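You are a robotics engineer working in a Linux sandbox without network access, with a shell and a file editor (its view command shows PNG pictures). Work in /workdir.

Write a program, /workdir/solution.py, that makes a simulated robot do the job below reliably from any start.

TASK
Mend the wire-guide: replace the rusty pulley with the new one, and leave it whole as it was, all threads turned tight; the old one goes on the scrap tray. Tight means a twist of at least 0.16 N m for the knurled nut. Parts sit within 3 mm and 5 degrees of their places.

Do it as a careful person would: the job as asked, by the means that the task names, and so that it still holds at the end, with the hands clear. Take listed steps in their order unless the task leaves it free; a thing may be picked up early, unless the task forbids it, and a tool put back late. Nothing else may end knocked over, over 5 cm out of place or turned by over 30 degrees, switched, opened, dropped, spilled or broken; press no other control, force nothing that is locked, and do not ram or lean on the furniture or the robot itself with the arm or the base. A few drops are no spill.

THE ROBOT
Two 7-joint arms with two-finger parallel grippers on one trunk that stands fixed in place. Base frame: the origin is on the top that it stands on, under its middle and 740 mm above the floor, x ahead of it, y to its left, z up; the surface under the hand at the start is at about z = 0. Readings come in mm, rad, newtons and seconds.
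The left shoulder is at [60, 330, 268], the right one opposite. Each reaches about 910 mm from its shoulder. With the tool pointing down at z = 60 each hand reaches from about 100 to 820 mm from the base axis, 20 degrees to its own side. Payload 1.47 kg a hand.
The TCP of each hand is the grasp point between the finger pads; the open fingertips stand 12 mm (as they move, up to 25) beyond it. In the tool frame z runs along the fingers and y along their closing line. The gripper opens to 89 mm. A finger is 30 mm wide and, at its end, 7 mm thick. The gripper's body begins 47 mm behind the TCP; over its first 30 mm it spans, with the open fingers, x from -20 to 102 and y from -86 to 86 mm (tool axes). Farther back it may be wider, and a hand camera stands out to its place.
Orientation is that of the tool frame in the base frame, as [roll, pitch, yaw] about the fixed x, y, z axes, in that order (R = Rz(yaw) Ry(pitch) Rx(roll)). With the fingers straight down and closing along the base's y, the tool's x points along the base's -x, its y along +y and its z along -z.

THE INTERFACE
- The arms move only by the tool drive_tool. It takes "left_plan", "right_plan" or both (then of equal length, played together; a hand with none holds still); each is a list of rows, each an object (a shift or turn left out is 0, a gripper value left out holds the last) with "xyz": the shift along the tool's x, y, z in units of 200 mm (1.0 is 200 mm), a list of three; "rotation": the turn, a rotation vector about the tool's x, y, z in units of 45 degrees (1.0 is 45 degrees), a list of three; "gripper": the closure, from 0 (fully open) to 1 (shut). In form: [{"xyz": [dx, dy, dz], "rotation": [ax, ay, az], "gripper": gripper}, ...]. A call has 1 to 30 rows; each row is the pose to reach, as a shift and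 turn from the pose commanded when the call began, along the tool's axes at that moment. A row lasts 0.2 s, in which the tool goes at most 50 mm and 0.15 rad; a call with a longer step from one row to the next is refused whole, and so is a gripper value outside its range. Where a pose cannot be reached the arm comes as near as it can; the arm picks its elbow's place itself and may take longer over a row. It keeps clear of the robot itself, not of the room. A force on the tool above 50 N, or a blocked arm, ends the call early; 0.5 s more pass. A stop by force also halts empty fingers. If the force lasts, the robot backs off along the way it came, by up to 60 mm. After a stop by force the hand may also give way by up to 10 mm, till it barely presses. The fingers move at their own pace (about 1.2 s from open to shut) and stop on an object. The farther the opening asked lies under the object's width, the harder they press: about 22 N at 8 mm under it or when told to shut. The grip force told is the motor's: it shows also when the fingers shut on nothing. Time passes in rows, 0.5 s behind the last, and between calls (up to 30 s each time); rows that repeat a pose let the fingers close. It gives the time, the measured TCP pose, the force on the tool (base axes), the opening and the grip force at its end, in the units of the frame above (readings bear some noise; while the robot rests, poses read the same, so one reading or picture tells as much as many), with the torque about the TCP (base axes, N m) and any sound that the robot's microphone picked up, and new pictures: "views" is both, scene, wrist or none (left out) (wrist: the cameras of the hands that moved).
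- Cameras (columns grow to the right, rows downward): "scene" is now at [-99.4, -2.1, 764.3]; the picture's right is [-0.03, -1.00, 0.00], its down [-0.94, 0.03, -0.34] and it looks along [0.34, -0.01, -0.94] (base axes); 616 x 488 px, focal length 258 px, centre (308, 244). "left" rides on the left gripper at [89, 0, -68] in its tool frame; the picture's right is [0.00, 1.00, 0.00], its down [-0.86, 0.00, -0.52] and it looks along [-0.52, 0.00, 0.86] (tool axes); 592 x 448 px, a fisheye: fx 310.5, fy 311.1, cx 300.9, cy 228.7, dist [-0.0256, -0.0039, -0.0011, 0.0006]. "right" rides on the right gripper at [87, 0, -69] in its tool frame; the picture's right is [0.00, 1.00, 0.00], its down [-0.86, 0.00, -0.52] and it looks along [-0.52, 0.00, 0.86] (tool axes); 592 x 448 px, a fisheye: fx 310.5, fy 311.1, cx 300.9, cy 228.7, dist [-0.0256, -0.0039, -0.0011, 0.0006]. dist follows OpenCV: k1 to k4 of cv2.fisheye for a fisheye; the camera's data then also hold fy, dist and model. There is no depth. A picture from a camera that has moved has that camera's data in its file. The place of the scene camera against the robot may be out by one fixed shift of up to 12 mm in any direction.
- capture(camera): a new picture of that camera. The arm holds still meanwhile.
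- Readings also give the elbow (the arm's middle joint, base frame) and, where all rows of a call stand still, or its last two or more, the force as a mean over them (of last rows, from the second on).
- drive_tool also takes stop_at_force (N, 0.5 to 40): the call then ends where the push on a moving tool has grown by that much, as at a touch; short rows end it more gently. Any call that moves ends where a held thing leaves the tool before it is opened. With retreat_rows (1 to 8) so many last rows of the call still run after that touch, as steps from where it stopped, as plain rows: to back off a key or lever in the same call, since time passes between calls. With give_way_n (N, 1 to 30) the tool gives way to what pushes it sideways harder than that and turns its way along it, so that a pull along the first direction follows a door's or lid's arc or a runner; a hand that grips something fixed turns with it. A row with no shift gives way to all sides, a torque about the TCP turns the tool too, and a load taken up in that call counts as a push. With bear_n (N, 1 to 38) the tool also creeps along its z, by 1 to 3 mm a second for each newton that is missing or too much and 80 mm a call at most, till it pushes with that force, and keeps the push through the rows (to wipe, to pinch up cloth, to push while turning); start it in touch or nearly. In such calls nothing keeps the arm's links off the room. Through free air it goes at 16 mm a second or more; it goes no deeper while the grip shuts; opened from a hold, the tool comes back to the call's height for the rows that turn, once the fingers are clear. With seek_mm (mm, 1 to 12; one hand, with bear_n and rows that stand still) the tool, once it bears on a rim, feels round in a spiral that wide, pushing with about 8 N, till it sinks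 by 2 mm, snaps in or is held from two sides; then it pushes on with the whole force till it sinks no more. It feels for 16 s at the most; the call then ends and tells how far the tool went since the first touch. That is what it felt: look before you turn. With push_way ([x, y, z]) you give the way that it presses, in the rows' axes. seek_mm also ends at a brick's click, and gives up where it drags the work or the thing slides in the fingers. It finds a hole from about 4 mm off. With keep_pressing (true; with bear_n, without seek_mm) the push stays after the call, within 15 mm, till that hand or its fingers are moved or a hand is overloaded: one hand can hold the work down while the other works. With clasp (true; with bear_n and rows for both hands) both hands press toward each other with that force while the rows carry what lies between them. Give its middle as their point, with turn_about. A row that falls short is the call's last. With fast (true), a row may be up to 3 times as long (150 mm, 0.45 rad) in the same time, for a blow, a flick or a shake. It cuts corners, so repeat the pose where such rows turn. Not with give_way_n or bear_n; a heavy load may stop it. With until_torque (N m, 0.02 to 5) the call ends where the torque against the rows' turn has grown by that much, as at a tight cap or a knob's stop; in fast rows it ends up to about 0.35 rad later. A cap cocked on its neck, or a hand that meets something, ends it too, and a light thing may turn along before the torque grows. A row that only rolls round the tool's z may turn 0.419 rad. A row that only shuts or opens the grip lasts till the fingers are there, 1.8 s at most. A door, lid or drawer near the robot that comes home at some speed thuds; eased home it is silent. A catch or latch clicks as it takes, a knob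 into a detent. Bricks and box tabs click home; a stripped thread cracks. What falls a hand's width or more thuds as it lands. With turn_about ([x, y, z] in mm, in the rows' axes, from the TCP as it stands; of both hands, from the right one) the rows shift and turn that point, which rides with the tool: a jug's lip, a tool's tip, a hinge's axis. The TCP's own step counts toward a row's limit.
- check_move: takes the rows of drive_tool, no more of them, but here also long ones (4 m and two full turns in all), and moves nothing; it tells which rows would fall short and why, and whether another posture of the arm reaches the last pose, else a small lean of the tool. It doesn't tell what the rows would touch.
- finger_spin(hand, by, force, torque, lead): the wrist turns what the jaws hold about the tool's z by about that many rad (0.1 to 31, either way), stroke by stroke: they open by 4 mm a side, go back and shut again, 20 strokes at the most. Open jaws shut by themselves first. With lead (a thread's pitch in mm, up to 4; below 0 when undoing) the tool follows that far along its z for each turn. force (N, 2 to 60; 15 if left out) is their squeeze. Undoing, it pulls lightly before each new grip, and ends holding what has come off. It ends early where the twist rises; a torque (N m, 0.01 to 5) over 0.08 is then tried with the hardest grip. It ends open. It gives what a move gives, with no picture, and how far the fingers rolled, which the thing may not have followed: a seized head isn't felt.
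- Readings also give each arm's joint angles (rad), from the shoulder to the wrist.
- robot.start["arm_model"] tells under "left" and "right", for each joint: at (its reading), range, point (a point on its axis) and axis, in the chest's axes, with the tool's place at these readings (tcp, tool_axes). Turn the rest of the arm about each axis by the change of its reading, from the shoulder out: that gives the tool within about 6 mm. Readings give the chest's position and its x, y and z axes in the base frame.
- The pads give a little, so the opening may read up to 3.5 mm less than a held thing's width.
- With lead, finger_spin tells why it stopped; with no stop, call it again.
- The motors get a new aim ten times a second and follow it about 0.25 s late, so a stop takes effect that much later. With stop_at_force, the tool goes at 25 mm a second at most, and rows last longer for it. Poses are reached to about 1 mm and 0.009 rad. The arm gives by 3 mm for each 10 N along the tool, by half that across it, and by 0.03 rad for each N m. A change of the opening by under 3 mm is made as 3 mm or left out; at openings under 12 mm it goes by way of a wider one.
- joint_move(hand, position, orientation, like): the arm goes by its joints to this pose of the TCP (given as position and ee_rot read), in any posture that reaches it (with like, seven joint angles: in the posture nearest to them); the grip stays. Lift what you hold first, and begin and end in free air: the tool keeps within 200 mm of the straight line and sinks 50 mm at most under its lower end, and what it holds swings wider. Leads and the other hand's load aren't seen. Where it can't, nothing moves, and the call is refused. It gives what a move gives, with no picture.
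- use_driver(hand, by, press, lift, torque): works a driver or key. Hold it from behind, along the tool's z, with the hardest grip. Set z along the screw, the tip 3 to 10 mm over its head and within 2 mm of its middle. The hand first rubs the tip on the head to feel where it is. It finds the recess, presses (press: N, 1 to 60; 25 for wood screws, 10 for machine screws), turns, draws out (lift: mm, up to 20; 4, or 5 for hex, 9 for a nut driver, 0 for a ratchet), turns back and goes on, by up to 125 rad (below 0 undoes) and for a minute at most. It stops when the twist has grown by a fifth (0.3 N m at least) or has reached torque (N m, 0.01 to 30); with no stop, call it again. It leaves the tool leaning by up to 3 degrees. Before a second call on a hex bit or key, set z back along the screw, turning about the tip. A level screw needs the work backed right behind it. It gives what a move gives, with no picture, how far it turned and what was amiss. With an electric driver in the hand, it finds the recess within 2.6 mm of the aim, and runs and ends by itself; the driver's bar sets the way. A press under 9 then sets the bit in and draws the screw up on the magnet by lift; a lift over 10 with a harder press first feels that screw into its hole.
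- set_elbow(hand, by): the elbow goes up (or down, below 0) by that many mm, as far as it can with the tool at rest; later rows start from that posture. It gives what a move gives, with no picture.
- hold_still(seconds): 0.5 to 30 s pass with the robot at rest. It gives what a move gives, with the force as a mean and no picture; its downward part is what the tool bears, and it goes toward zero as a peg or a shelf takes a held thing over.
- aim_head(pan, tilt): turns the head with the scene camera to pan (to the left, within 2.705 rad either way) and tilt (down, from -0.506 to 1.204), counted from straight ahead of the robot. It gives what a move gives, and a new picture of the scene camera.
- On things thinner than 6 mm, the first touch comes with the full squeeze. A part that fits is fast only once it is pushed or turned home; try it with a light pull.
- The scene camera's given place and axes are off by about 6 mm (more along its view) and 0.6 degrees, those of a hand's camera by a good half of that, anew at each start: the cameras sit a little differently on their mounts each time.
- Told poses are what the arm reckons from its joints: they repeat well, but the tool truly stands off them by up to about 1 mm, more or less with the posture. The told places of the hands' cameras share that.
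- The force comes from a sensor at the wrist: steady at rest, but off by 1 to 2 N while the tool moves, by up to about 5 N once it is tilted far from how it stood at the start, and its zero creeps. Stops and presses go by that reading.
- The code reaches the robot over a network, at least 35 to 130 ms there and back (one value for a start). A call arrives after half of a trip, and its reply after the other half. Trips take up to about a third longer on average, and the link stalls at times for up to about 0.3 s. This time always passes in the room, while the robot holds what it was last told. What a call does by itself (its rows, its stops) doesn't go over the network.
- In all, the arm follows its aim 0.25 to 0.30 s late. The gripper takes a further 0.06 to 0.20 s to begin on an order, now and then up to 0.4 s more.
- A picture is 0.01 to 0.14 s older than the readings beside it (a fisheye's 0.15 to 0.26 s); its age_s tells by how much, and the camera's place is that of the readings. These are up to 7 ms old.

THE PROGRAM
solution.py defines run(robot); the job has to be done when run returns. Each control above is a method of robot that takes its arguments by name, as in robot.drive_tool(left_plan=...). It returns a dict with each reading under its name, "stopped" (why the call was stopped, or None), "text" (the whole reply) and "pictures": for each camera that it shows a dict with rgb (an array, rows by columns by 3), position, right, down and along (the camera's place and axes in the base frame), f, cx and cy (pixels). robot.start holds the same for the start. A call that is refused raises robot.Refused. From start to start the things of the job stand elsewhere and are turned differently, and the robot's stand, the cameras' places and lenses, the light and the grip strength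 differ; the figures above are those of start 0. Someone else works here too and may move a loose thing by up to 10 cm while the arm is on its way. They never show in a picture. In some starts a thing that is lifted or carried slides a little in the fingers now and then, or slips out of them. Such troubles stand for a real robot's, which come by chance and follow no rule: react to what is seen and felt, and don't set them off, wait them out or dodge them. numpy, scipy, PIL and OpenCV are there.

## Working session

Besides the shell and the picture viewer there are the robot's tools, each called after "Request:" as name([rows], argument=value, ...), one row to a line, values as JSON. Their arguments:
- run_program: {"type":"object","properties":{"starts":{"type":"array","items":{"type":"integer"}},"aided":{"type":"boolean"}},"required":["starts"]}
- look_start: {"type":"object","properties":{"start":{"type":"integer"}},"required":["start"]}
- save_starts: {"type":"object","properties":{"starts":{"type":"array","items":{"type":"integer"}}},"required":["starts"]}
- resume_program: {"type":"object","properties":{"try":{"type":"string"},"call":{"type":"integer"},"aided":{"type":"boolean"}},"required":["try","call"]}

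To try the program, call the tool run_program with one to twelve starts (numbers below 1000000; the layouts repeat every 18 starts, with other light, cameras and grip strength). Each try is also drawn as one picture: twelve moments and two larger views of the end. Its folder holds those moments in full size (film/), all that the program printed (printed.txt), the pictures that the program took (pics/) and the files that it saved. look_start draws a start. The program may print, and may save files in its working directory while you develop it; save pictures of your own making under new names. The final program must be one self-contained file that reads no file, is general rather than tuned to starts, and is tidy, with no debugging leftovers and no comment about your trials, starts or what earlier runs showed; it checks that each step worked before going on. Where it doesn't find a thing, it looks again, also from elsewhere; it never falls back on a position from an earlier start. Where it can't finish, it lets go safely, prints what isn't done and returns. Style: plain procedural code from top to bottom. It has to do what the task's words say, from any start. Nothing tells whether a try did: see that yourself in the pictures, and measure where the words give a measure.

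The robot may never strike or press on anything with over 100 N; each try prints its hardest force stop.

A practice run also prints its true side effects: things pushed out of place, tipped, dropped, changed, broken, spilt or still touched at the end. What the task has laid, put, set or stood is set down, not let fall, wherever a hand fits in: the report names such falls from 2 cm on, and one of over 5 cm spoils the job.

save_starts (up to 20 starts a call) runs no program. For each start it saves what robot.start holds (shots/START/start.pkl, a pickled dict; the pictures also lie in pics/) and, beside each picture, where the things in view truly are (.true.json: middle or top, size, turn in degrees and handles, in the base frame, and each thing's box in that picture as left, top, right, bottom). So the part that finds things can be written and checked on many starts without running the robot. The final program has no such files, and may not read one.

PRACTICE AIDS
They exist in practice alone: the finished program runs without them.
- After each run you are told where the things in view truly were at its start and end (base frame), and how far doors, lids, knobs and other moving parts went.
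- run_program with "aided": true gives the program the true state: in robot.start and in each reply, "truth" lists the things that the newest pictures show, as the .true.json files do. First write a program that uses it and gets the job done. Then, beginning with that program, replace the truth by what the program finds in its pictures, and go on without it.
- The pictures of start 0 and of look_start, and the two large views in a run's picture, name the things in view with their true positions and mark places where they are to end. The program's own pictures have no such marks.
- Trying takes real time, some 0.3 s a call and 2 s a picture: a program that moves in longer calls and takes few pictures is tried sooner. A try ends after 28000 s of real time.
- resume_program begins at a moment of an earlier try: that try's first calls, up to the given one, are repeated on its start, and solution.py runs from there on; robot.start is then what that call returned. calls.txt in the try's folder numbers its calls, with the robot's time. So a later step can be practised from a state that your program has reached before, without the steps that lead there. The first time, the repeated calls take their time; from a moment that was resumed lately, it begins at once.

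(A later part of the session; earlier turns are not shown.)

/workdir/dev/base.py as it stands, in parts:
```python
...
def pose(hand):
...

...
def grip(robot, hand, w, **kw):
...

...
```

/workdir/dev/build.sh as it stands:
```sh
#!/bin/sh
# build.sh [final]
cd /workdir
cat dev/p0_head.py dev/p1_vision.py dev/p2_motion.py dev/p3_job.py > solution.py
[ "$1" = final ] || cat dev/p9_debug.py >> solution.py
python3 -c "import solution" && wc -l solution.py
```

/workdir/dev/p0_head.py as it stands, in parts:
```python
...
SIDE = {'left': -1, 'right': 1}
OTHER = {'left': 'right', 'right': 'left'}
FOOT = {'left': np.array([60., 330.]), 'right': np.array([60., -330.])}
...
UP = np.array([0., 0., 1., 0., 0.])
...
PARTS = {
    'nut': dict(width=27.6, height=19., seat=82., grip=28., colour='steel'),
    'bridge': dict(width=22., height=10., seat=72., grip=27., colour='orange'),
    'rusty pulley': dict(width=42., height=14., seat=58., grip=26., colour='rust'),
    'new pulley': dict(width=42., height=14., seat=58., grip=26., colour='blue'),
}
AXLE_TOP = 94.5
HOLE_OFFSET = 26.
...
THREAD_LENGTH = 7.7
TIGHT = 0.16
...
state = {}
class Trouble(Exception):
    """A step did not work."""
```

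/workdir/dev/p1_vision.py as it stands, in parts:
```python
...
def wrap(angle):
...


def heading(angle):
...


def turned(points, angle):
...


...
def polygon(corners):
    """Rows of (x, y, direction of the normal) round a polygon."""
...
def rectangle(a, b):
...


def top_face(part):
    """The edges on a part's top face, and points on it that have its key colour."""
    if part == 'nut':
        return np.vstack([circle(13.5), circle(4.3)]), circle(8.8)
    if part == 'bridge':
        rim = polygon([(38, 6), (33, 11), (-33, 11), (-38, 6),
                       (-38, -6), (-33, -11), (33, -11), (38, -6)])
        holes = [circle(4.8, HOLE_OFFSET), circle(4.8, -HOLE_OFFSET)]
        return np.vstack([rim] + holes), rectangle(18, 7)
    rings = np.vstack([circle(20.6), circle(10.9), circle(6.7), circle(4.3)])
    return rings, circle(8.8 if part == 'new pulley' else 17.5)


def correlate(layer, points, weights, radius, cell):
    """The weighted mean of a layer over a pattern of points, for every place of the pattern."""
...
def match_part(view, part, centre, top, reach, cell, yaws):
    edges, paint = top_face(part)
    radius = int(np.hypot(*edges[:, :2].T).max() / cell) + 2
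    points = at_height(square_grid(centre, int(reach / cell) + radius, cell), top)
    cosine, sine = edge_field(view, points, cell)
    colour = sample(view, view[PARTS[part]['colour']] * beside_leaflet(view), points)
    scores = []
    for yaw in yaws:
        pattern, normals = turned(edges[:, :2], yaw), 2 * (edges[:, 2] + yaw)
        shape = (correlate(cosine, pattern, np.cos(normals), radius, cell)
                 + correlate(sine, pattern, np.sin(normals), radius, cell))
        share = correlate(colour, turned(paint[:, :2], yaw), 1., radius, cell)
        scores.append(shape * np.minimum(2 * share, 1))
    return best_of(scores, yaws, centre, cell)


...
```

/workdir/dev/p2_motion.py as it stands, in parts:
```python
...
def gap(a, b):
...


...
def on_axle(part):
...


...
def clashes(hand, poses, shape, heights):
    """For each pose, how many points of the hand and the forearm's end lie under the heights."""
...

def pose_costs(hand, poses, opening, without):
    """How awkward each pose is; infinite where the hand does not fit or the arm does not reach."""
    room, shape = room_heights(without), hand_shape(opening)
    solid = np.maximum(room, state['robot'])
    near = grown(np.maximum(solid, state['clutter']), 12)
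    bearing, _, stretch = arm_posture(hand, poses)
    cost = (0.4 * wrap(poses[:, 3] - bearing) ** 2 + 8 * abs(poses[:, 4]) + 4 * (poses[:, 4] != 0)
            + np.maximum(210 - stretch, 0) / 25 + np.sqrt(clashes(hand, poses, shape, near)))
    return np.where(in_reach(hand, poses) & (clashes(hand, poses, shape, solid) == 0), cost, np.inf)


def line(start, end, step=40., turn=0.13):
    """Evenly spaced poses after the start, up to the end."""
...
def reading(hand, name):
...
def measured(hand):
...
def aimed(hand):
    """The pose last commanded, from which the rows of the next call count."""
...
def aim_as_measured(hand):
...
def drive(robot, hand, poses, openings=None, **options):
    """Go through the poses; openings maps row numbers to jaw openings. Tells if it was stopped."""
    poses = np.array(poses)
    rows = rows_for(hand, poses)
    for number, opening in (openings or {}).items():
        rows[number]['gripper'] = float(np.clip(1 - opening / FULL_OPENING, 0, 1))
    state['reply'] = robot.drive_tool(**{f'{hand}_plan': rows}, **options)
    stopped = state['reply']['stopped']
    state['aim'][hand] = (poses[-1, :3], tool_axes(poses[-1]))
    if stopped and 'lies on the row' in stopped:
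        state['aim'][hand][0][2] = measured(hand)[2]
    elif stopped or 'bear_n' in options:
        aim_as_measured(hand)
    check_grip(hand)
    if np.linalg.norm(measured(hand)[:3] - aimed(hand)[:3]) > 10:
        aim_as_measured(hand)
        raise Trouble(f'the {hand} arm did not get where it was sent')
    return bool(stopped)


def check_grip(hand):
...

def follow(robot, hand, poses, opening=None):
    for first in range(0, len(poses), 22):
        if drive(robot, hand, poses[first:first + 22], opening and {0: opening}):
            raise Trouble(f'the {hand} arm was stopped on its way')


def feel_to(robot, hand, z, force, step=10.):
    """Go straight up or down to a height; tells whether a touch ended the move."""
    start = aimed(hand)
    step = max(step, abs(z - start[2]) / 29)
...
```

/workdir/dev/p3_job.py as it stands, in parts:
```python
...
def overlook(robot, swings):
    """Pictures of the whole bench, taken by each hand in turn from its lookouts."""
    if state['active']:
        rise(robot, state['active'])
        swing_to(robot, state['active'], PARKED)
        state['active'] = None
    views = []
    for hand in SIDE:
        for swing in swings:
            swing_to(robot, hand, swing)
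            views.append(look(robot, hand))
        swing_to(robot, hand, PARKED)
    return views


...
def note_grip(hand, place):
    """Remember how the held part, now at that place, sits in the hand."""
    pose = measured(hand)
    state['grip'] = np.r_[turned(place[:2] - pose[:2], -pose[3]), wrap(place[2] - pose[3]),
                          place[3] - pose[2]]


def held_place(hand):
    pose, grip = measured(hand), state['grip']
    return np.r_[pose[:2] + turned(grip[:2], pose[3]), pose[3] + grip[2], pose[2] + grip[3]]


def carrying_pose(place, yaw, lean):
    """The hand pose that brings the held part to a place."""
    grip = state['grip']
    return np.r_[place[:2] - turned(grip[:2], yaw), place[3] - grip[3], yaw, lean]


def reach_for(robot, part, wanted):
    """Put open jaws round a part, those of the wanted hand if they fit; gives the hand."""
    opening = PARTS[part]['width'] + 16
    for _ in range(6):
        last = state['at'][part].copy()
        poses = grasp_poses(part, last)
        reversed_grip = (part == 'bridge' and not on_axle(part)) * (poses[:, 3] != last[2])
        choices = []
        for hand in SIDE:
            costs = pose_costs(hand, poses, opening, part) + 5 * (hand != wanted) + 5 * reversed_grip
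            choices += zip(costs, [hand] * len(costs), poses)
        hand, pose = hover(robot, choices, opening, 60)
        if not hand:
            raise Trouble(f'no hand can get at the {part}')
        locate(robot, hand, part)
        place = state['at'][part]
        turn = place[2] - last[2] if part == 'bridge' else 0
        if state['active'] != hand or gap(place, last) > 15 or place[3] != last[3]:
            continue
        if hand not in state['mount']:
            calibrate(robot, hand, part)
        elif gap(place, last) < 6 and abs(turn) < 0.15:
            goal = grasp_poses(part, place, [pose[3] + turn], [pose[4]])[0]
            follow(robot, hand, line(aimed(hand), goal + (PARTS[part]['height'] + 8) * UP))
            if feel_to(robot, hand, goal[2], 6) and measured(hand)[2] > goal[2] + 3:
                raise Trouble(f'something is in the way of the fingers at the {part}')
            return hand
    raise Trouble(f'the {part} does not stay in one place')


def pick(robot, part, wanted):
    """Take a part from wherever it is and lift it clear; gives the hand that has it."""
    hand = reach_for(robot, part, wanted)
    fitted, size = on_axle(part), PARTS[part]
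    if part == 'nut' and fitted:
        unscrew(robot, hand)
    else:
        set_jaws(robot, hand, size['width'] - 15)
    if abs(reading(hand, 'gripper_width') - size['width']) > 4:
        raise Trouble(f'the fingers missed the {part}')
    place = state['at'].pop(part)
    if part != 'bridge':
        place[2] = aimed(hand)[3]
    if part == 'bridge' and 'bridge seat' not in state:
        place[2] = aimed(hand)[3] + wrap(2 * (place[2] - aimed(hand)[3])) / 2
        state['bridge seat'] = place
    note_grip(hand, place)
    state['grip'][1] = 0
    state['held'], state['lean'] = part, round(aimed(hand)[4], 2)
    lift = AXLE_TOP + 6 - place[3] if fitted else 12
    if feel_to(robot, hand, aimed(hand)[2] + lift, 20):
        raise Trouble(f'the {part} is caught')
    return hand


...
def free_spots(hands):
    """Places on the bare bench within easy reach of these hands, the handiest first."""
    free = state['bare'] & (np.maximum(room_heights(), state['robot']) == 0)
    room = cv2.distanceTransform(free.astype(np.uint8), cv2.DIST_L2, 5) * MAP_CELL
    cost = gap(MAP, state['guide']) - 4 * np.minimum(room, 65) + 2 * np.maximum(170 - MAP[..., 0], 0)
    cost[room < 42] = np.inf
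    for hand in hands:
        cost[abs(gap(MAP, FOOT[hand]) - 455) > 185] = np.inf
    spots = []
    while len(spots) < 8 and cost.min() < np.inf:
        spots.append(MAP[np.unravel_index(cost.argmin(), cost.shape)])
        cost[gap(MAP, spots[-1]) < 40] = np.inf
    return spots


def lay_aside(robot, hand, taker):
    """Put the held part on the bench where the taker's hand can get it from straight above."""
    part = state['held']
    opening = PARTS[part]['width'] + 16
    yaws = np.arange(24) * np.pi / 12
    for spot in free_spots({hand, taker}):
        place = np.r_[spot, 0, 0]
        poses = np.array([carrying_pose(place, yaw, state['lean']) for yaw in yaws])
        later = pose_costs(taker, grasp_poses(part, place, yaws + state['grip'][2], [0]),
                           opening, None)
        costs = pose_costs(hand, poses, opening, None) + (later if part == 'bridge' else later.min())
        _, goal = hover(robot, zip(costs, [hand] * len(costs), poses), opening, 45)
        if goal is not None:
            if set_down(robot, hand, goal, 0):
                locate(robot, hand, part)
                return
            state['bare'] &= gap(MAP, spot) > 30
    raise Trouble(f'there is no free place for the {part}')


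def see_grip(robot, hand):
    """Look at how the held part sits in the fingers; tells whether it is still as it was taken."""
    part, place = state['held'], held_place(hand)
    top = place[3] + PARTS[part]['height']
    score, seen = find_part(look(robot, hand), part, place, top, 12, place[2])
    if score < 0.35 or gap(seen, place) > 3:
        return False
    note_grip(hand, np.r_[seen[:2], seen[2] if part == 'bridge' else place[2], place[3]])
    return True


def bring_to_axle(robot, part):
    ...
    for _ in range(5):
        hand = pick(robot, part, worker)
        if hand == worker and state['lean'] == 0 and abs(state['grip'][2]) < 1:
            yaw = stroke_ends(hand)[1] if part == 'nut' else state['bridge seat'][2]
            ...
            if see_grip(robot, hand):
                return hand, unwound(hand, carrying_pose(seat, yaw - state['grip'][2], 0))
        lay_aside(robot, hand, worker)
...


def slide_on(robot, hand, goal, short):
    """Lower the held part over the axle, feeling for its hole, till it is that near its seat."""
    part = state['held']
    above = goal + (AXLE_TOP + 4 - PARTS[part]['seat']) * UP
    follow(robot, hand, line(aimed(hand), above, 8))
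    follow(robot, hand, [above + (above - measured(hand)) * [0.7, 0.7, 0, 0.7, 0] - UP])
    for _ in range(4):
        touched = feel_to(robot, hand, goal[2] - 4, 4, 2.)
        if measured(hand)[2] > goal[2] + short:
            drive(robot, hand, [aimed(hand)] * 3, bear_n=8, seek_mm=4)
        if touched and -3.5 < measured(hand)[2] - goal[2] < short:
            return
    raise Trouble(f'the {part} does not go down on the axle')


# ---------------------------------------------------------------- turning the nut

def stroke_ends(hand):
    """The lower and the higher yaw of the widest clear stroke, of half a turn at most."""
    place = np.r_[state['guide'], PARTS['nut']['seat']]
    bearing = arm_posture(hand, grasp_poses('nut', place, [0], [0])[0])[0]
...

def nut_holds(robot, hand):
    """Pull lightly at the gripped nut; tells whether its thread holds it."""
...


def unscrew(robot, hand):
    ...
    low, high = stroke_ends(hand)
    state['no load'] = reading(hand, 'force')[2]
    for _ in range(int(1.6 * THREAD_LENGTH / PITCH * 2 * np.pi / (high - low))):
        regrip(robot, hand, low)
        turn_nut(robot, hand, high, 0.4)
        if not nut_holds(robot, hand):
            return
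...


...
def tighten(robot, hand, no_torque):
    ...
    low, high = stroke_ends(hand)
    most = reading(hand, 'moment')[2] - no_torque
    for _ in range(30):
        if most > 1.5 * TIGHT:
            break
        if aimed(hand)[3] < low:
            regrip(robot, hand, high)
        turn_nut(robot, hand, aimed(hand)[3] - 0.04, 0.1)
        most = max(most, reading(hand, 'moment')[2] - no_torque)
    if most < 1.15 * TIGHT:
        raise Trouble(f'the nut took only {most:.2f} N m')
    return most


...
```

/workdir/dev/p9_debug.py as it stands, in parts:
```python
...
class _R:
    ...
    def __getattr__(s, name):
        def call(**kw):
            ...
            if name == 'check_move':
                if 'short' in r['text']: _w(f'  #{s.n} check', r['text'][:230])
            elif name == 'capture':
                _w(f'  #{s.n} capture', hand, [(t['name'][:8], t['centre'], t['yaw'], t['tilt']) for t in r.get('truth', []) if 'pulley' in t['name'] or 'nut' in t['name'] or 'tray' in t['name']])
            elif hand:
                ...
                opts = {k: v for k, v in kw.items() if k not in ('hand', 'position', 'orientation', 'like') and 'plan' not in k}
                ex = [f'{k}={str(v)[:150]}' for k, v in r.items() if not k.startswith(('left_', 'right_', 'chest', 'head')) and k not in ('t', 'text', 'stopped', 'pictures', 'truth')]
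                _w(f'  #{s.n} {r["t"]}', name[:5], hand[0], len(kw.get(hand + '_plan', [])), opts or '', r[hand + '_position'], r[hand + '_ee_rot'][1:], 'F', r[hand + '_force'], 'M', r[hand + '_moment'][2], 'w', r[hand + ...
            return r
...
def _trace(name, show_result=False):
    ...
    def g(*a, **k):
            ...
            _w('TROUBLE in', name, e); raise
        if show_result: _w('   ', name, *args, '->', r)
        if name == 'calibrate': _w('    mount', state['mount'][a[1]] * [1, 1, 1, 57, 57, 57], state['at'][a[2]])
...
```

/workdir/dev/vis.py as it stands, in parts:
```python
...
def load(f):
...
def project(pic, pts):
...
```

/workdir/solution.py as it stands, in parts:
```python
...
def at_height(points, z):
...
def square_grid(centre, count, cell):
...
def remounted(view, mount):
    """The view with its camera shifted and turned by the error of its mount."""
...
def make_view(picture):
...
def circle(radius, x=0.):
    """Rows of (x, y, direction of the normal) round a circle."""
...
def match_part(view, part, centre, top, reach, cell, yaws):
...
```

```bash
cd /workdir && f=runs/012_start0/log.txt; grep '#272' $f | cut -c230-700; grep '#253' $f | cut -c170-700; ls runs/012_start0/pics/*.png | sed 's/.*\///' | tr '\n' ' '; cat > /tmp/r.py <<'EOF'
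import sys,pickle; sys.path[:0]=['.','dev']
from solution import *
from vis import load, Image
mount=np.array([-3.49,0.94,0.55,-0.06/57,0.05/57,0.09/57])
ims=[]
for n,c,z in [(sys.argv[1],(170,70),72),(sys.argv[2],(284,68.5),14),(sys.argv[3],(169,70),129.9),('256',(170,70),72)]:
    p=load(f'runs/012_start0/pics/{n}_right.png'); v=remounted(make_view(p),mount)
    g=at_height(square_grid(c,200,0.14),z); im=cv2.remap(p['rgb'],project(v,g).astype(np.float32),None,cv2.INTER_CUBIC)
    for r in (4.3,6.7,10.9,15.3,20.6):
        for a in np.arange(0,6.28,0.26): cv2.circle(im,(int(round(200+r/0.14*np.cos(a))),int(round(200+r/0.14*np.sin(a)))),1,(0,255,0),-1)
    ims.append(im)
Image.fromarray(np.hstack(ims)).save('pics/a.png')
EOF
grep -n capture $f | cut -c1-30 | tail -13 | tr '\n' ' '
```

```text
went since the first touch=[-0.2, -0.7, -1.7]
ht hand): it sank and bears again, or is held from two sides; the commanded pose is now the measured one right joints allow a turn about the tool's z of=[3.142, -3.491] the right tool went since the first touch=[0.0, 0.5, -0.3] stopped in row 3 (right hand)=it sank and bears again, or is held from two sides; the commanded pose is now the measured one
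000_left.png 000_right.png 000_scene.png 012_left.png 015_left.png 019_left.png 025_right.png 029_right.png 032_right.png 043_right.png 048_right.png 054_right.png 060_right.png 098_left.png 102_left.png 107_left.png 111_left.png 116_left.png 150_left.png 163_left.png 175_right.png 237_right.png 241_right.png 254_right.png 258_right.png 266_right.png 273_right.png 277_right.png 286_right.png 293_right.png 298_right.png 306_right.png 314_right.png 322_right.png 331_right.png 369_right.png 253:  #219 capture right [('pu 259:  #223 capture right [('pu 266:  #231 capture right [('pu 273:  #237 capture right [('pu 279:  #241 capture right [('pu 286:  #249 capture right [('pu 296:  #256 capture right [('pu 302:  #260 capture right [('pu 309:  #268 capture right [('pu 319:  #275 capture right [('pu 333:  #283 capture right [('pu 340:  #291 capture right [('pu 380:  #326 capture right [('pu 
```

```bash
cd /workdir && sed -i "s/('256'/('293'/" /tmp/r.py && python3 /tmp/r.py 258 277 286
```

```text
(no output)
```

View /workdir/pics/a.png

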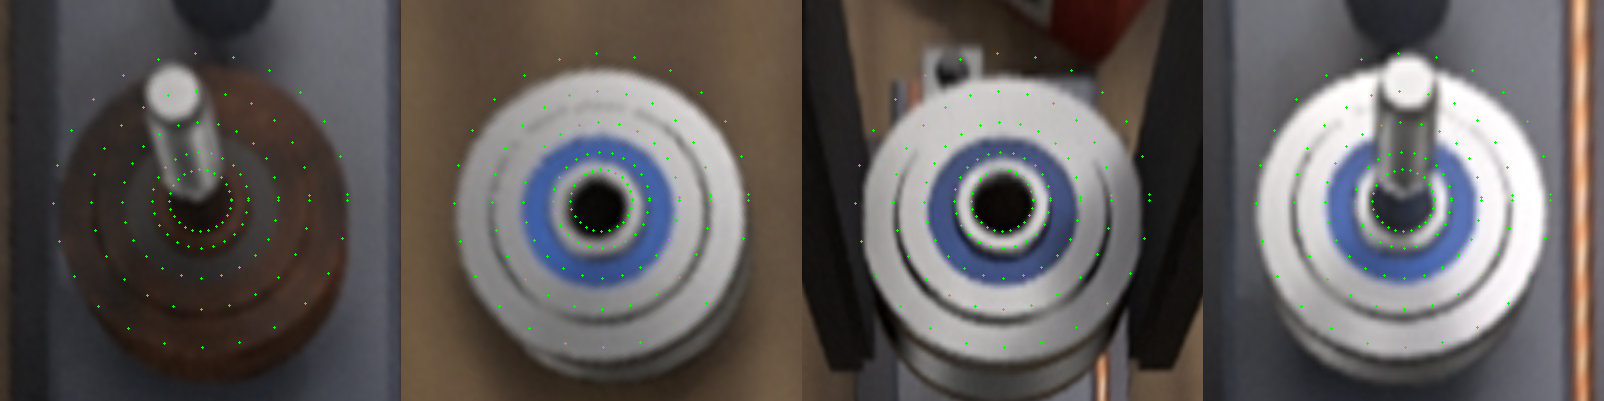

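```bash
cd /workdir && cat > /tmp/r.py <<'EOF'
import sys,pickle; sys.path[:0]=['.','dev']
import solution as S
from solution import *
from vis import load, Image
mount=np.array([-3.49,0.94,0.55,-0.06/57,0.05/57,0.09/57])
for n,c,z in [('258',(170,70),70),('277',(283.5,69),12),('286',(169,70.5),127.9),('293',(170,70),70)]:
    v=remounted(make_view(load(f'runs/012_start0/pics/{n}_right.png')),mount); v['blue']=v['blue']*0+1
    o=[]
    for r0 in (11,15.6,21):
        best=[]
        for r in r0+np.arange(-.6,.7,.15):
            S.top_face=lambda p:(circle(r),circle(8)); best.append((*match_part(v,'new pulley',c,z,2,0.15,[0.]),r))
        b=max(best,key=lambda t:t[0]); o.append(f'{b[0]:.2f} {b[1][:2].round(1)} r={b[2]:.2f}')
    print(n,' | '.join(o))
EOF
python3 /tmp/r.py; rm -f log.txt
```

```text
258 0.54 [170.   69.8] r=10.70 | 0.36 [170.4  71. ] r=15.00 | 0.70 [170.2  70.4] r=20.40
277 0.95 [282.9  69. ] r=10.70 | 0.79 [283.   69.3] r=16.05 | 0.94 [283.4  69.6] r=20.55
286 0.94 [169.2  69.4] r=10.70 | 0.54 [169.2  70.2] r=15.75 | 0.85 [169.   70.6] r=20.40
293 0.76 [169.8  69.7] r=10.70 | 0.71 [169.7  70. ] r=16.05 | 0.90 [169.7  70.4] r=20.55
```

```bash
cd /workdir && cat > dev/ed.py <<'EOF'
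import re
def sub(f, old, new):
    p=f'/workdir/dev/{f}.py'; s=open(p).read(); assert s.count(old)==1, (f, s.count(old), old); open(p,'w').write(s.replace(old,new))
def fn(f, name, new):
    """Replace a whole top-level function."""
    p=f'/workdir/dev/{f}.py'; s=open(p).read()
    m=re.search(rf'^def {name}\(.*?(?=\n\n\n|\n*\Z)', s, flags=re.S|re.M); assert m, name
    open(p,'w').write(s[:m.start()]+new.strip('\n')+s[m.end():] if new.strip() else s[:m.start()]+s[m.end()+3:])
EOF
python3 - <<'EOF'
import sys; sys.path.insert(0,'/workdir/dev')
from ed import *
fn('p1_vision','top_face','''
def top_face(part):
    """The edges on top of a part, their depths under its top, and points that have its colour."""
    if part == 'nut':
        return np.vstack([circle(13.5), circle(4.3)]), 0., circle(8.8)
    if part == 'bridge':
        rim = polygon([(38, 6), (33, 11), (-33, 11), (-38, 6),
                       (-38, -6), (-33, -11), (33, -11), (38, -6)])
        holes = [circle(4.8, HOLE_OFFSET), circle(4.8, -HOLE_OFFSET)]
        return np.vstack([rim] + holes), 0., rectangle(18, 7)
    rings = np.vstack([circle(20.5), circle(10.7), circle(6.7), circle(4.3)])
    depths = np.interp(np.hypot(*rings[:, :2].T), (6.7, 10.7, 20.5), (0, 1.6, 2.5))
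    return rings, depths, circle(8.8 if part == 'new pulley' else 17.5)
''')
sub('p1_vision',"    edges, paint = top_face(part)\n","    edges, depths, paint = top_face(part)\n    slant = (view['position'][:2] - centre[:2]) / (view['position'][2] - top)\n")
sub('p1_vision',"radius = int(np.hypot(*edges[:, :2].T).max() / cell) + 2","parallax = np.outer(depths, slant)\n    radius = int((np.hypot(*edges[:, :2].T).max() + abs(parallax).max()) / cell) + 2")
sub('p1_vision',"turned(edges[:, :2], yaw), 2","turned(edges[:, :2], yaw) + parallax, 2")
sub('p2_motion','''    if stopped and 'lies on the row' in stopped:
        state['aim'][hand][0][2] = measured(hand)[2]
    elif stopped or 'bear_n' in options:
        aim_as_measured(hand)
    check_grip(hand)
    if np.linalg.norm(measured(hand)[:3] - aimed(hand)[:3]) > 10:
        aim_as_measured(hand)
        raise Trouble(f'the {hand} arm did not get where it was sent')
''','''    touched = stopped and 'lies on the row' in stopped
    if touched:
        state['aim'][hand][0][2] = measured(hand)[2]
    give = 3 + 0.3 * np.linalg.norm(reading(hand, 'force'))
    if (stopped and not touched) or np.linalg.norm((measured(hand) - aimed(hand))[:3]) > give:
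        aim_as_measured(hand)
    check_grip(hand)
''')
fn('p2_motion','follow','''
def follow(robot, hand, poses, opening=None):
    """Go through poses in free air, setting the jaws in the first row if an opening is given."""
    for first in range(0, len(poses), 22):
        part = poses[first:first + 22]
        stopped = drive(robot, hand, part, opening and {0: opening})
        if stopped or np.linalg.norm((measured(hand) - part[-1])[:3]) > 12:
            raise Trouble(f'the {hand} arm did not get where it was sent')
''')
sub('p2_motion',"            + np.maximum(210 - stretch, 0) / 25 + np.sqrt(clashes(hand, poses, shape, near)))",
"            + np.maximum(210 - stretch, 0) / 25 + np.sqrt(clashes(hand, poses, shape, near))\n            + np.maximum(200 - gap(poses, FOOT[OTHER[hand]]), 0) / 5)")
sub('p3_job','''        for hand in SIDE:
            costs = pose_costs(hand, poses, opening, part) + 5 * (hand != wanted) + 5 * reversed_grip
''','''        for hand in hands:
            costs = pose_costs(hand, poses, opening, part) + 5 * (hand != wanted) + 5 * reversed_grip
''')
sub('p3_job','''    opening = PARTS[part]['width'] + 16
    for _ in range(6):
''','''    opening = PARTS[part]['width'] + 16
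    hands = [wanted] if on_axle(part) else SIDE
    for _ in range(6):
''')
sub('p3_job','''place[3] != last[3]:
            continue
''','''place[3] != last[3]:
            hands = SIDE
            continue
        hands = [hand]
''')
fn('p3_job','slide_on','''
def slide_on(robot, hand, goal, short):
    """Lower the held part over the axle, feeling for its hole, till it is that near its seat."""
    part = state['held']
    tip = goal[2] + AXLE_TOP - PARTS[part]['seat']
    above = np.r_[goal[:2], tip + 4, goal[3:]]
    follow(robot, hand, line(aimed(hand), above, 8))
    if feel_to(robot, hand, tip - 3.5, 4, 1.5) or measured(hand)[2] > tip - 2.5:
        if measured(hand)[2] > tip - 2.5:
            if not drive(robot, hand, [aimed(hand)] * 3, bear_n=8, seek_mm=4):
                raise Trouble(f'the hole of the {part} does not find the axle')
    for force in (5, 8, 11, 14, 14):
        ease = np.clip(0.15 * reading(hand, 'force')[:2], -1, 1)
        drive(robot, hand, [aimed(hand) + np.r_[ease, 0, 0, 0]])
        if not feel_to(robot, hand, goal[2] - 8, force, 2.):
            break
        if measured(hand)[2] < goal[2] + short:
            return
    raise Trouble(f'the {part} does not go down on its seat')
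''')
sub('p3_job','''    if feel_to(robot, hand, tip - 3.5, 4, 1.5) or measured(hand)[2] > tip - 2.5:
        if measured(hand)[2] > tip - 2.5:
            if not drive(robot, hand, [aimed(hand)] * 3, bear_n=8, seek_mm=4):
                raise Trouble(f'the hole of the {part} does not find the axle')
''','''    feel_to(robot, hand, tip - 4, 4, 1.5)
    if measured(hand)[2] > tip - 2.5:
        if not drive(robot, hand, [aimed(hand)] * 3, bear_n=8, seek_mm=4):
            raise Trouble(f'the hole of the {part} does not find the axle')
''')
fn('p3_job','nut_holds','''
def nut_is_free(robot, hand):
    """Pull lightly at the gripped nut: on its thread, the arm gives instead of rising."""
    before = measured(hand)[2]
    drive(robot, hand, [aimed(hand) + 3.5 * UP] * 2)
    return measured(hand)[2] > before + 2
''')
sub('p3_job',"    state['no load'] = reading(hand, 'force')[2]\n","")
sub('p3_job',"        if not nut_holds(robot, hand):","        risen = state['at']['nut'][3] - PARTS['nut']['seat']\n        if risen > THREAD_LENGTH - 0.1 and nut_is_free(robot, hand):")
sub('p3_job',"    most = reading(hand, 'moment')[2] - no_torque\n    for _ in range(30):\n        if most > 1.5 * TIGHT:\n            break\n","    most = 0.\n    for _ in range(30):\n        drive(robot, hand, [aimed(hand)] * 3)\n        most = max(most, reading(hand, 'moment')[2] - no_torque)\n        if most > 1.5 * TIGHT:\n            break\n")
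sub('p3_job',"0.04, 0.1)\n        most = max(most, reading(hand, 'moment')[2] - no_torque)\n","0.04, 0.1)\n")
sub('p3_job','''    pose = measured(hand)
    state['grip'] = np.r_[turned(place[:2] - pose[:2], -pose[3]), wrap(place[2] - pose[3]),
                          place[3] - pose[2]]
''','''    pose = measured(hand)
    state['grip'] = dict(ahead=(place[:2] - pose[:2]) @ heading(pose[3]), below=pose[2] - place[3],
                         turn=np.pi * (abs(wrap(place[2] - pose[3])) > np.pi / 2),
                         lean=round(aimed(hand)[4], 2))
''')
sub('p3_job','''    """Remember how the held part, now at that place, sits in the hand."""''','''    """Remember how the held part, now at that place, sits in the jaws, which centre it."""''')
sub('p3_job',"np.r_[pose[:2] + turned(grip[:2], pose[3]), pose[3] + grip[2], pose[2] + grip[3]]","np.r_[pose[:2] + grip['ahead'] * heading(pose[3]), pose[3] + grip['turn'],\n                 pose[2] - grip['below']]")
sub('p3_job',"np.r_[place[:2] - turned(grip[:2], yaw), place[3] - grip[3], yaw, lean]","np.r_[place[:2] - grip['ahead'] * heading(yaw), place[3] + grip['below'], yaw, lean]")
sub('p3_job',"    state['grip'][1] = 0\n    state['held'], state['lean'] = part, round(aimed(hand)[4], 2)\n","    state['held'] = part\n")
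sub('p3_job',"yaws + state['grip'][2]","yaws + state['grip']['turn']")
sub('p3_job',"np.r_[seen[:2], seen[2] if part == 'bridge' else place[2], place[3]]","np.r_[seen[:2], place[2:]]")
sub('p3_job',"abs(state['grip'][2]) < 1","state['grip']['turn'] == 0")
sub('p3_job',"yaw - state['grip'][2], 0","yaw, 0")
p='/workdir/dev/p3_job.py'; s=open(p).read().replace("state['lean']","state['grip']['lean']"); open(p,'w').write(s)
sub('p3_job',"        state['bridge seat'] = place\n","        state['guide'][2] += wrap(2 * (place[2] - state['guide'][2])) / 2\n        place[:2] = state['guide'][:2] + HOLE_OFFSET * heading(state['guide'][2])\n        state['bridge seat'] = place\n")
sub('p9_debug',"if not k.startswith(('left_', 'right_', 'chest', 'head'))","if not k.startswith(('left', 'right', 'chest', 'head', 'stopped'))")
sub('p9_debug',"(r['stopped'] or '')[:200]","(r['stopped'] or '').split('): ')[-1].replace('the force on the tool changed by as much as was asked', 'TOUCH').replace('the commanded pose', 'cmd')[:130].split(' on the row')[0]")
sub('p9_debug',"r['text'][:230])","hand, r['text'].split('(', 1)[-1][:70])")
sub('p9_debug',"opts or ''","' '.join(f'{k[:4]}{v}' for k, v in opts.items())")
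sub('p9_debug',"[(t['name'][:8], t['centre'], t['yaw'], t['tilt']) for t in r.get('truth', []) if 'pulley' in t['name'] or 'nut' in t['name'] or 'tray' in t['name']]","*[f\"{k}{[int(c) for c in t['centre']]}{int(t['yaw'])}/{t['tilt']}\".replace(' ', '') for t in r.get('truth', []) for k in ('new', 'rusty', 'bridge', 'nut', 'tray') if k in t['name']]")
sub('p9_debug',"'->', r)","'->', *(('%.2f' % r[0], r[1]) if isinstance(r, tuple) else (r,)))")
EOF
dev/build.sh
```

```text
1180 solution.py
```

Request:
run_program(starts=[1,2,3,4,6,9,12,13,14,15,16,17], aided=true)

```text
start 1: the program ran to its end; ended at 361 s after 225 calls; force stops 0; side effects: none; picture: runs/013_start1/film.png
truly, at the start (base frame, mm): new pulley middle [459.0, -135.0, 7.0], turned -164.0 degrees; pulley bridge middle [380.0, 6.0, 77.0], turned 90.0 degrees; knurled nut middle [380.0, -20.0, 92.0], turned 90.0 degrees; rusty pulley middle [380.0, -20.0, 65.0], turned 90.0 degrees; scrap tray middle [399.0, 328.0, 14.0], turned -130.0 degrees; leaflet middle [203.0, -9.0, 133.0], turned 93.0 degrees
truly, at the end (base frame, mm): new pulley middle [380.0, -20.0, 65.0], turned 165.0 degrees; pulley bridge middle [395.0, -137.0, 5.0], turned 114.0 degrees; knurled nut middle [494.0, -20.0, 10.0], turned -179.0 degrees; rusty pulley middle [399.0, 329.0, 11.0], turned 97.0 degrees; scrap tray middle [399.0, 328.0, 14.0], turned -130.0 degrees; leaflet middle [203.0, -9.0, 133.0], turned 93.0 degrees; guide wheel carton middle [5.0, -450.0, 25.0], turned 98.0 degrees
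Could not put the bridge back: the hole of the bridge does not find the axle
Could not put the bridge back: the bridge slipped out of the fingers
Could not put the bridge back: no hand can get at the bridge
Could not put the bridge back: no hand can get at the bridge
Could not put the bridge back: no hand can get at the bridge
Not done: put the bridge back; screw the nut on tight
calls 225 t 361.2 cpu 16 elbow 451.8 fmax 7

start 2: the program ran to its end; ended at 319 s after 235 calls; force stops 0; side effects: none; picture: runs/013_start2/film.png
truly, at the start (base frame, mm): new pulley middle [197.0, 252.0, 7.0], turned 9.0 degrees; pulley bridge middle [120.0, 44.0, 77.0], turned -90.0 degrees; knurled nut middle [120.0, 70.0, 92.0], turned -90.0 degrees; rusty pulley middle [120.0, 70.0, 65.0], turned -90.0 degrees; scrap tray middle [177.0, -170.0, 14.0], turned 121.0 degrees; leaflet middle [407.0, 115.0, 133.0], turned -99.0 degrees; guide wheel carton middle [495.0, 500.0, 25.0], turned -82.0 degrees; leaflet middle [701.0, -330.0, 133.0], turned 90.0 degrees
truly, at the end (base frame, mm): pulley spacer middle [120.0, 70.0, 52.0], turned -90.0 degrees; new pulley middle [197.0, 252.0, 7.0], turned 9.0 degrees; pulley bridge middle [120.0, 44.0, 77.0], turned -90.0 degrees; knurled nut middle [120.0, 70.0, 92.0], turned -90.0 degrees; rusty pulley middle [120.0, 70.0, 65.0], turned -90.0 degrees; scrap tray middle [177.0, -170.0, 14.0], turned 121.0 degrees; leaflet middle [407.0, 115.0, 133.0], turned -99.0 degrees; die pillar middle [180.0, -795.0, 56.0], turned -90.0 degrees; die pillar middle [180.0, -833.0, 56.0], turned -90.0 degrees; cross piercing punch middle [180.0, -873.0, 30.0], turned -90.0 degrees; round piercing punch middle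 [180.0, -915.0, 30.0], turned -90.0 degrees
Could not lay the new pulley ready: the new pulley was lost from view
Could not lay the new pulley ready: the new pulley was lost from view
Could not lay the new pulley ready: the new pulley was lost from view
Could not lay the new pulley ready: the new pulley was lost from view
Could not lay the new pulley ready: the new pulley was lost from view
Not done: lay the new pulley ready; take the nut off; take the bridge off; put the rusty pulley on the tray; put the new pulley on; put the bridge back; screw the nut on tight
calls 235 t 319.3 cpu 12 elbow 491.1 fmax 1

start 3: the program ran to its end; ended at 60 s after 111 calls; force stops 0; side effects: none; picture: runs/013_start3/film.png
truly, at the start (base frame, mm): new pulley middle [59.0, 136.0, 7.0], turned -135.0 degrees; pulley bridge middle [170.0, 144.0, 77.0], turned -90.0 degrees; knurled nut middle [170.0, 170.0, 92.0], turned -90.0 degrees; rusty pulley middle [170.0, 170.0, 65.0], turned -90.0 degrees; scrap tray middle [301.0, -88.0, 14.0], turned -49.0 degrees; leaflet middle [376.0, 244.0, 133.0], turned -88.0 degrees; guide wheel carton middle [545.0, 600.0, 25.0], turned -82.0 degrees
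truly, at the end (base frame, mm): new pulley middle [59.0, 136.0, 7.0], turned -135.0 degrees; pulley bridge middle [170.0, 144.0, 77.0], turned -90.0 degrees; knurled nut middle [170.0, 170.0, 92.0], turned -90.0 degrees; rusty pulley middle [170.0, 170.0, 65.0], turned -90.0 degrees; scrap tray middle [301.0, -88.0, 14.0], turned -49.0 degrees; leaflet middle [376.0, 244.0, 133.0], turned -88.0 degrees
Could not measure the axle: the right hand cannot get a view of the nut
Could not measure the axle: the right hand cannot get a view of the nut
Could not measure the axle: the right hand cannot get a view of the nut
Could not measure the axle: the right hand cannot get a view of the nut
Could not measure the axle: the right hand cannot get a view of the nut
Not done: measure the axle; lay the new pulley ready; take the nut off; take the bridge off; put the rusty pulley on the tray; put the new pulley on; put the bridge back; screw the nut on tight
calls 111 t 60.3 cpu 9 elbow 539.8 fmax 1

start 4: the program ran to its end; ended at 203 s after 145 calls; force stops 0; side effects: none; picture: runs/013_start4/film.png
truly, at the start (base frame, mm): pulley spacer middle [170.0, -30.0, 52.0], turned -90.0 degrees; new pulley middle [91.0, 210.0, 7.0], turned -124.0 degrees; pulley bridge middle [170.0, -56.0, 77.0], turned -90.0 degrees; knurled nut middle [170.0, -30.0, 92.0], turned -90.0 degrees; rusty pulley middle [170.0, -30.0, 65.0], turned -90.0 degrees; scrap tray middle [268.0, -331.0, 14.0], turned 11.0 degrees; leaflet middle [418.0, 15.0, 133.0], turned -94.0 degrees; clamp strap middle [420.0, -470.0, 6.0], turned -93.0 degrees; leaflet middle [751.0, -430.0, 133.0], turned 90.0 degrees
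truly, at the end (base frame, mm): new pulley middle [91.0, 210.0, 7.0], turned -124.0 degrees; pulley bridge middle [170.0, -56.0, 77.0], turned -90.0 degrees; knurled nut middle [170.0, -30.0, 92.0], turned -90.0 degrees; rusty pulley middle [170.0, -30.0, 65.0], turned -90.0 degrees; scrap tray middle [268.0, -331.0, 14.0], turned 11.0 degrees; leaflet middle [418.0, 15.0, 133.0], turned -94.0 degrees; die pillar middle [230.0, -895.0, 56.0], turned -90.0 degrees; die pillar middle [230.0, -933.0, 56.0], turned -90.0 degrees
Could not lay the new pulley ready: the new pulley was lost from view
Could not lay the new pulley ready: the new pulley was lost from view
Could not lay the new pulley ready: the new pulley was lost from view
Could not lay the new pulley ready: the new pulley was lost from view
Could not lay the new pulley ready: the new pulley was lost from view
Not done: lay the new pulley ready; take the nut off; take the bridge off; put the rusty pulley on the tray; put the new pulley on; put the bridge back; screw the nut on tight
calls 145 t 202.5 cpu 11 elbow 519.8 fmax 2

start 6: the program ran to its end; ended at 392 s after 253 calls; force stops 0; side effects: none; picture: runs/013_start6/film.png
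truly, at the start (base frame, mm): new pulley middle [224.0, 117.0, 7.0], turned 76.0 degrees; pulley bridge middle [170.0, 44.0, 77.0], turned -90.0 degrees; knurled nut middle [170.0, 70.0, 92.0], turned -90.0 degrees; rusty pulley middle [170.0, 70.0, 65.0], turned -90.0 degrees; scrap tray middle [50.0, -144.0, 14.0], turned 85.0 degrees; leaflet middle [475.0, 116.0, 133.0], turned -85.0 degrees
truly, at the end (base frame, mm): new pulley middle [170.0, 70.0, 65.0], turned 135.0 degrees; pulley bridge middle [170.0, 44.0, 77.0], turned -90.0 degrees; knurled nut middle [170.0, 70.0, 92.0], turned 91.0 degrees; rusty pulley middle [50.0, -145.0, 11.0], turned -94.0 degrees; scrap tray middle [50.0, -144.0, 14.0], turned 85.0 degrees; leaflet middle [475.0, 116.0, 133.0], turned -85.0 degrees
The wire-guide is mended; the nut was turned to 0.26 N m.
calls 253 t 392.3 cpu 12 elbow 477.9 fmax 6

start 9: the program ran to its end; ended at 62 s after 111 calls; force stops 0; side effects: none; picture: runs/013_start9/film.png
truly, at the start (base frame, mm): new pulley middle [99.0, 128.0, 7.0], turned 11.0 degrees; pulley bridge middle [170.0, 144.0, 77.0], turned -90.0 degrees; knurled nut middle [170.0, 170.0, 92.0], turned -90.0 degrees; rusty pulley middle [170.0, 170.0, 65.0], turned -90.0 degrees; scrap tray middle [136.0, -108.0, 14.0], turned 32.0 degrees; leaflet middle [458.0, 64.0, 133.0], turned -93.0 degrees; guide wheel carton middle [545.0, 600.0, 25.0], turned -82.0 degrees; clamp strap middle [420.0, -270.0, 6.0], turned -93.0 degrees
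truly, at the end (base frame, mm): new pulley middle [99.0, 128.0, 7.0], turned 11.0 degrees; pulley bridge middle [170.0, 144.0, 77.0], turned -90.0 degrees; knurled nut middle [170.0, 170.0, 92.0], turned -90.0 degrees; rusty pulley middle [170.0, 170.0, 65.0], turned -90.0 degrees; scrap tray middle [136.0, -108.0, 14.0], turned 32.0 degrees; leaflet middle [458.0, 64.0, 133.0], turned -93.0 degrees
Could not measure the axle: the right hand cannot get a view of the nut
Could not measure the axle: the right hand cannot get a view of the nut
Could not measure the axle: the right hand cannot get a view of the nut
Could not measure the axle: the right hand cannot get a view of the nut
Could not measure the axle: the right hand cannot get a view of the nut
Not done: measure the axle; lay the new pulley ready; take the nut off; take the bridge off; put the rusty pulley on the tray; put the new pulley on; put the bridge back; screw the nut on tight
calls 111 t 62.0 cpu 9 elbow 539.2 fmax 1

start 12: the program ran to its end; ended at 59 s after 101 calls; force stops 0; side effects: none; picture: runs/013_start12/film.png
truly, at the start (base frame, mm): new pulley middle [162.0, 360.0, 7.0], turned -85.0 degrees; pulley bridge middle [170.0, 144.0, 77.0], turned -90.0 degrees; knurled nut middle [170.0, 170.0, 92.0], turned -90.0 degrees; rusty pulley middle [170.0, 170.0, 65.0], turned -90.0 degrees; scrap tray middle [158.0, -142.0, 14.0], turned 21.0 degrees; leaflet middle [468.0, 165.0, 133.0], turned -93.0 degrees; guide wheel carton middle [545.0, 600.0, 25.0], turned -82.0 degrees; clamp strap middle [420.0, -270.0, 6.0], turned -93.0 degrees
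truly, at the end (base frame, mm): new pulley middle [162.0, 360.0, 7.0], turned -85.0 degrees; pulley bridge middle [170.0, 144.0, 77.0], turned -90.0 degrees; knurled nut middle [170.0, 170.0, 92.0], turned -90.0 degrees; rusty pulley middle [170.0, 170.0, 65.0], turned -90.0 degrees; scrap tray middle [158.0, -142.0, 14.0], turned 21.0 degrees; leaflet middle [468.0, 165.0, 133.0], turned -93.0 degrees
Could not measure the axle: the right hand cannot get a view of the nut
Could not measure the axle: the right hand cannot get a view of the nut
Could not measure the axle: the right hand cannot get a view of the nut
Could not measure the axle: the right hand cannot get a view of the nut
Could not measure the axle: the right hand cannot get a view of the nut
Not done: measure the axle; lay the new pulley ready; take the nut off; take the bridge off; put the rusty pulley on the tray; put the new pulley on; put the bridge back; screw the nut on tight
calls 101 t 58.8 cpu 9 elbow 539.8 fmax 1

start 13: the program ran to its end; ended at 63 s after 151 calls; force stops 0; side effects: none; picture: runs/013_start13/film.png
truly, at the start (base frame, mm): pulley spacer middle [170.0, 170.0, 52.0], turned -90.0 degrees; new pulley middle [199.0, 379.0, 7.0], turned 108.0 degrees; pulley bridge middle [170.0, 144.0, 77.0], turned -90.0 degrees; knurled nut middle [170.0, 170.0, 92.0], turned -90.0 degrees; rusty pulley middle [170.0, 170.0, 65.0], turned -90.0 degrees; scrap tray middle [145.0, -88.0, 14.0], turned -64.0 degrees; leaflet middle [499.0, 110.0, 133.0], turned -88.0 degrees; guide wheel carton middle [545.0, 600.0, 25.0], turned -82.0 degrees; clamp strap middle [420.0, -270.0, 6.0], turned -93.0 degrees
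truly, at the end (base frame, mm): new pulley middle [199.0, 379.0, 7.0], turned 108.0 degrees; pulley bridge middle [170.0, 144.0, 77.0], turned -90.0 degrees; knurled nut middle [170.0, 170.0, 92.0], turned -90.0 degrees; rusty pulley middle [170.0, 170.0, 65.0], turned -90.0 degrees; scrap tray middle [145.0, -88.0, 14.0], turned -64.0 degrees; leaflet middle [499.0, 110.0, 133.0], turned -88.0 degrees
Could not measure the axle: the right hand cannot get a view of the nut
Could not measure the axle: the right hand cannot get a view of the nut
Could not measure the axle: the right hand cannot get a view of the nut
Could not measure the axle: the right hand cannot get a view of the nut
Could not measure the axle: the right hand cannot get a view of the nut
Not done: measure the axle; lay the new pulley ready; take the nut off; take the bridge off; put the rusty pulley on the tray; put the new pulley on; put the bridge back; screw the nut on tight
calls 151 t 62.7 cpu 9 elbow 539.9 fmax 1

start 14: the program ran to its end; ended at 150 s after 181 calls; force stops 0; side effects: none; picture: runs/013_start14/film.png
truly, at the start (base frame, mm): new pulley middle [83.0, 69.0, 7.0], turned 48.0 degrees; pulley bridge middle [170.0, -156.0, 77.0], turned -90.0 degrees; knurled nut middle [170.0, -130.0, 92.0], turned -90.0 degrees; rusty pulley middle [170.0, -130.0, 65.0], turned -90.0 degrees; scrap tray middle [119.0, -497.0, 14.0], turned 11.0 degrees; leaflet middle [459.0, -216.0, 133.0], turned -94.0 degrees; clamp strap middle [420.0, -570.0, 6.0], turned -93.0 degrees
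truly, at the end (base frame, mm): new pulley middle [83.0, 69.0, 7.0], turned 48.0 degrees; pulley bridge middle [170.0, -156.0, 77.0], turned -90.0 degrees; knurled nut middle [170.0, -130.0, 92.0], turned -90.0 degrees; rusty pulley middle [170.0, -130.0, 65.0], turned -90.0 degrees; scrap tray middle [119.0, -497.0, 14.0], turned 11.0 degrees; leaflet middle [459.0, -216.0, 133.0], turned -94.0 degrees
Could not measure the axle: the nut was lost from view
Could not measure the axle: the left hand cannot get a view of the nut
Could not measure the axle: the nut was lost from view
Could not measure the axle: the nut was lost from view
Could not measure the axle: the left hand cannot get a view of the nut
Not done: measure the axle; lay the new pulley ready; take the nut off; take the bridge off; put the rusty pulley on the tray; put the new pulley on; put the bridge back; screw the nut on tight
calls 181 t 150.2 cpu 10 elbow 520.9 fmax 1

start 15: the program ran to its end; ended at 91 s after 52 calls; force stops 0; side effects: none; picture: runs/013_start15/film.png
truly, at the start (base frame, mm): new pulley middle [92.0, 49.0, 7.0], turned 70.0 degrees; pulley bridge middle [170.0, 44.0, 77.0], turned -90.0 degrees; knurled nut middle [170.0, 70.0, 92.0], turned -90.0 degrees; rusty pulley middle [170.0, 70.0, 65.0], turned -90.0 degrees; scrap tray middle [69.0, -159.0, 14.0], turned -163.0 degrees; leaflet middle [382.0, 69.0, 133.0], turned -103.0 degrees; guide wheel carton middle [545.0, 500.0, 25.0], turned -82.0 degrees
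truly, at the end (base frame, mm): new pulley middle [92.0, 49.0, 7.0], turned 70.0 degrees; pulley bridge middle [170.0, 44.0, 77.0], turned -90.0 degrees; knurled nut middle [170.0, 70.0, 92.0], turned -90.0 degrees; rusty pulley middle [170.0, 70.0, 65.0], turned -90.0 degrees; scrap tray middle [69.0, -159.0, 14.0], turned -163.0 degrees; leaflet middle [382.0, 69.0, 133.0], turned -103.0 degrees
Could not lay the new pulley ready: no hand can get at the new pulley
Could not lay the new pulley ready: no hand can get at the new pulley
Could not lay the new pulley ready: no hand can get at the new pulley
Could not lay the new pulley ready: no hand can get at the new pulley
Could not lay the new pulley ready: no hand can get at the new pulley
Not done: lay the new pulley ready; take the nut off; take the bridge off; put the rusty pulley on the tray; put the new pulley on; put the bridge back; screw the nut on tight
calls 52 t 91.4 cpu 9 elbow 534.0 fmax 1

start 16: the program ran to its end; ended at 126 s after 82 calls; force stops 0; side effects: wh wheel is still touched; picture: runs/013_start16/film.png
truly, at the start (base frame, mm): new pulley middle [-3.0, 221.0, 7.0], turned 5.0 degrees; pulley bridge middle [170.0, 44.0, 77.0], turned -90.0 degrees; knurled nut middle [170.0, 70.0, 92.0], turned -90.0 degrees; rusty pulley middle [170.0, 70.0, 65.0], turned -90.0 degrees; scrap tray middle [151.0, -183.0, 14.0], turned -46.0 degrees; leaflet middle [490.0, -14.0, 133.0], turned -88.0 degrees; guide wheel carton middle [545.0, 500.0, 25.0], turned -82.0 degrees
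truly, at the end (base frame, mm): new pulley middle [-3.0, 222.0, 64.0], turned 5.0 degrees; pulley bridge middle [170.0, 44.0, 77.0], turned -90.0 degrees; knurled nut middle [170.0, 70.0, 92.0], turned -90.0 degrees; rusty pulley middle [170.0, 70.0, 65.0], turned -90.0 degrees; scrap tray middle [151.0, -183.0, 14.0], turned -46.0 degrees; die pillar middle [230.0, -795.0, 56.0], turned -90.0 degrees; die pillar middle [230.0, -833.0, 56.0], turned -90.0 degrees; cross piercing punch middle [230.0, -873.0, 30.0], turned -90.0 degrees; round piercing punch middle [230.0, -915.0, 30.0], turned -90.0 degrees
Could not lay the new pulley ready: there is no free place for the new pulley
While letting go: there is no free place for the new pulley
Traceback (most recent call last):
  File "solution.py", line 1177, in run
    try: _run(r)
         ~~~~^^^
  File "solution.py", line 1113, in run
    step(robot, *arguments)
    ~~~~^^^^^^^^^^^^^^^^^^^
  File "solution.py", line 1161, in g
    try: r = f(*a, **k)
             ~^^^^^^^^^
  File "solution.py", line 1005, in fetch_new_pulley
    poses = grasp_poses(part, state['at'][part], leans=[0])
                              ~~~~~~~~~~~^^^^^^
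KeyError: 'new pulley'

calls 82 t 126.3 cpu 13 elbow 486.1 fmax 1

start 17: the program ran to its end; ended at 188 s after 132 calls; force stops 0; side effects: none; picture: runs/013_start17/film.png
truly, at the start (base frame, mm): new pulley middle [90.0, 210.0, 7.0], turned 129.0 degrees; pulley bridge middle [170.0, -56.0, 77.0], turned -90.0 degrees; knurled nut middle [170.0, -30.0, 92.0], turned -90.0 degrees; rusty pulley middle [170.0, -30.0, 65.0], turned -90.0 degrees; scrap tray middle [223.0, -367.0, 14.0], turned -27.0 degrees; leaflet middle [394.0, -31.0, 133.0], turned -75.0 degrees; clamp strap middle [420.0, -470.0, 6.0], turned -93.0 degrees
truly, at the end (base frame, mm): new pulley middle [90.0, 210.0, 7.0], turned 129.0 degrees; pulley bridge middle [170.0, -56.0, 77.0], turned -90.0 degrees; knurled nut middle [170.0, -30.0, 92.0], turned -90.0 degrees; rusty pulley middle [170.0, -30.0, 65.0], turned -90.0 degrees; scrap tray middle [223.0, -367.0, 14.0], turned -27.0 degrees; leaflet middle [394.0, -31.0, 133.0], turned -75.0 degrees
Could not measure the axle: the nut was lost from view
Could not measure the axle: the nut was lost from view
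Could not measure the axle: the nut was lost from view
Could not measure the axle: the nut was lost from view
Could not measure the axle: the nut was lost from view
Not done: measure the axle; lay the new pulley ready; take the nut off; take the bridge off; put the rusty pulley on the tray; put the new pulley on; put the bridge back; screw the nut on tight
calls 132 t 188.3 cpu 10 elbow 493.8 fmax 1
```

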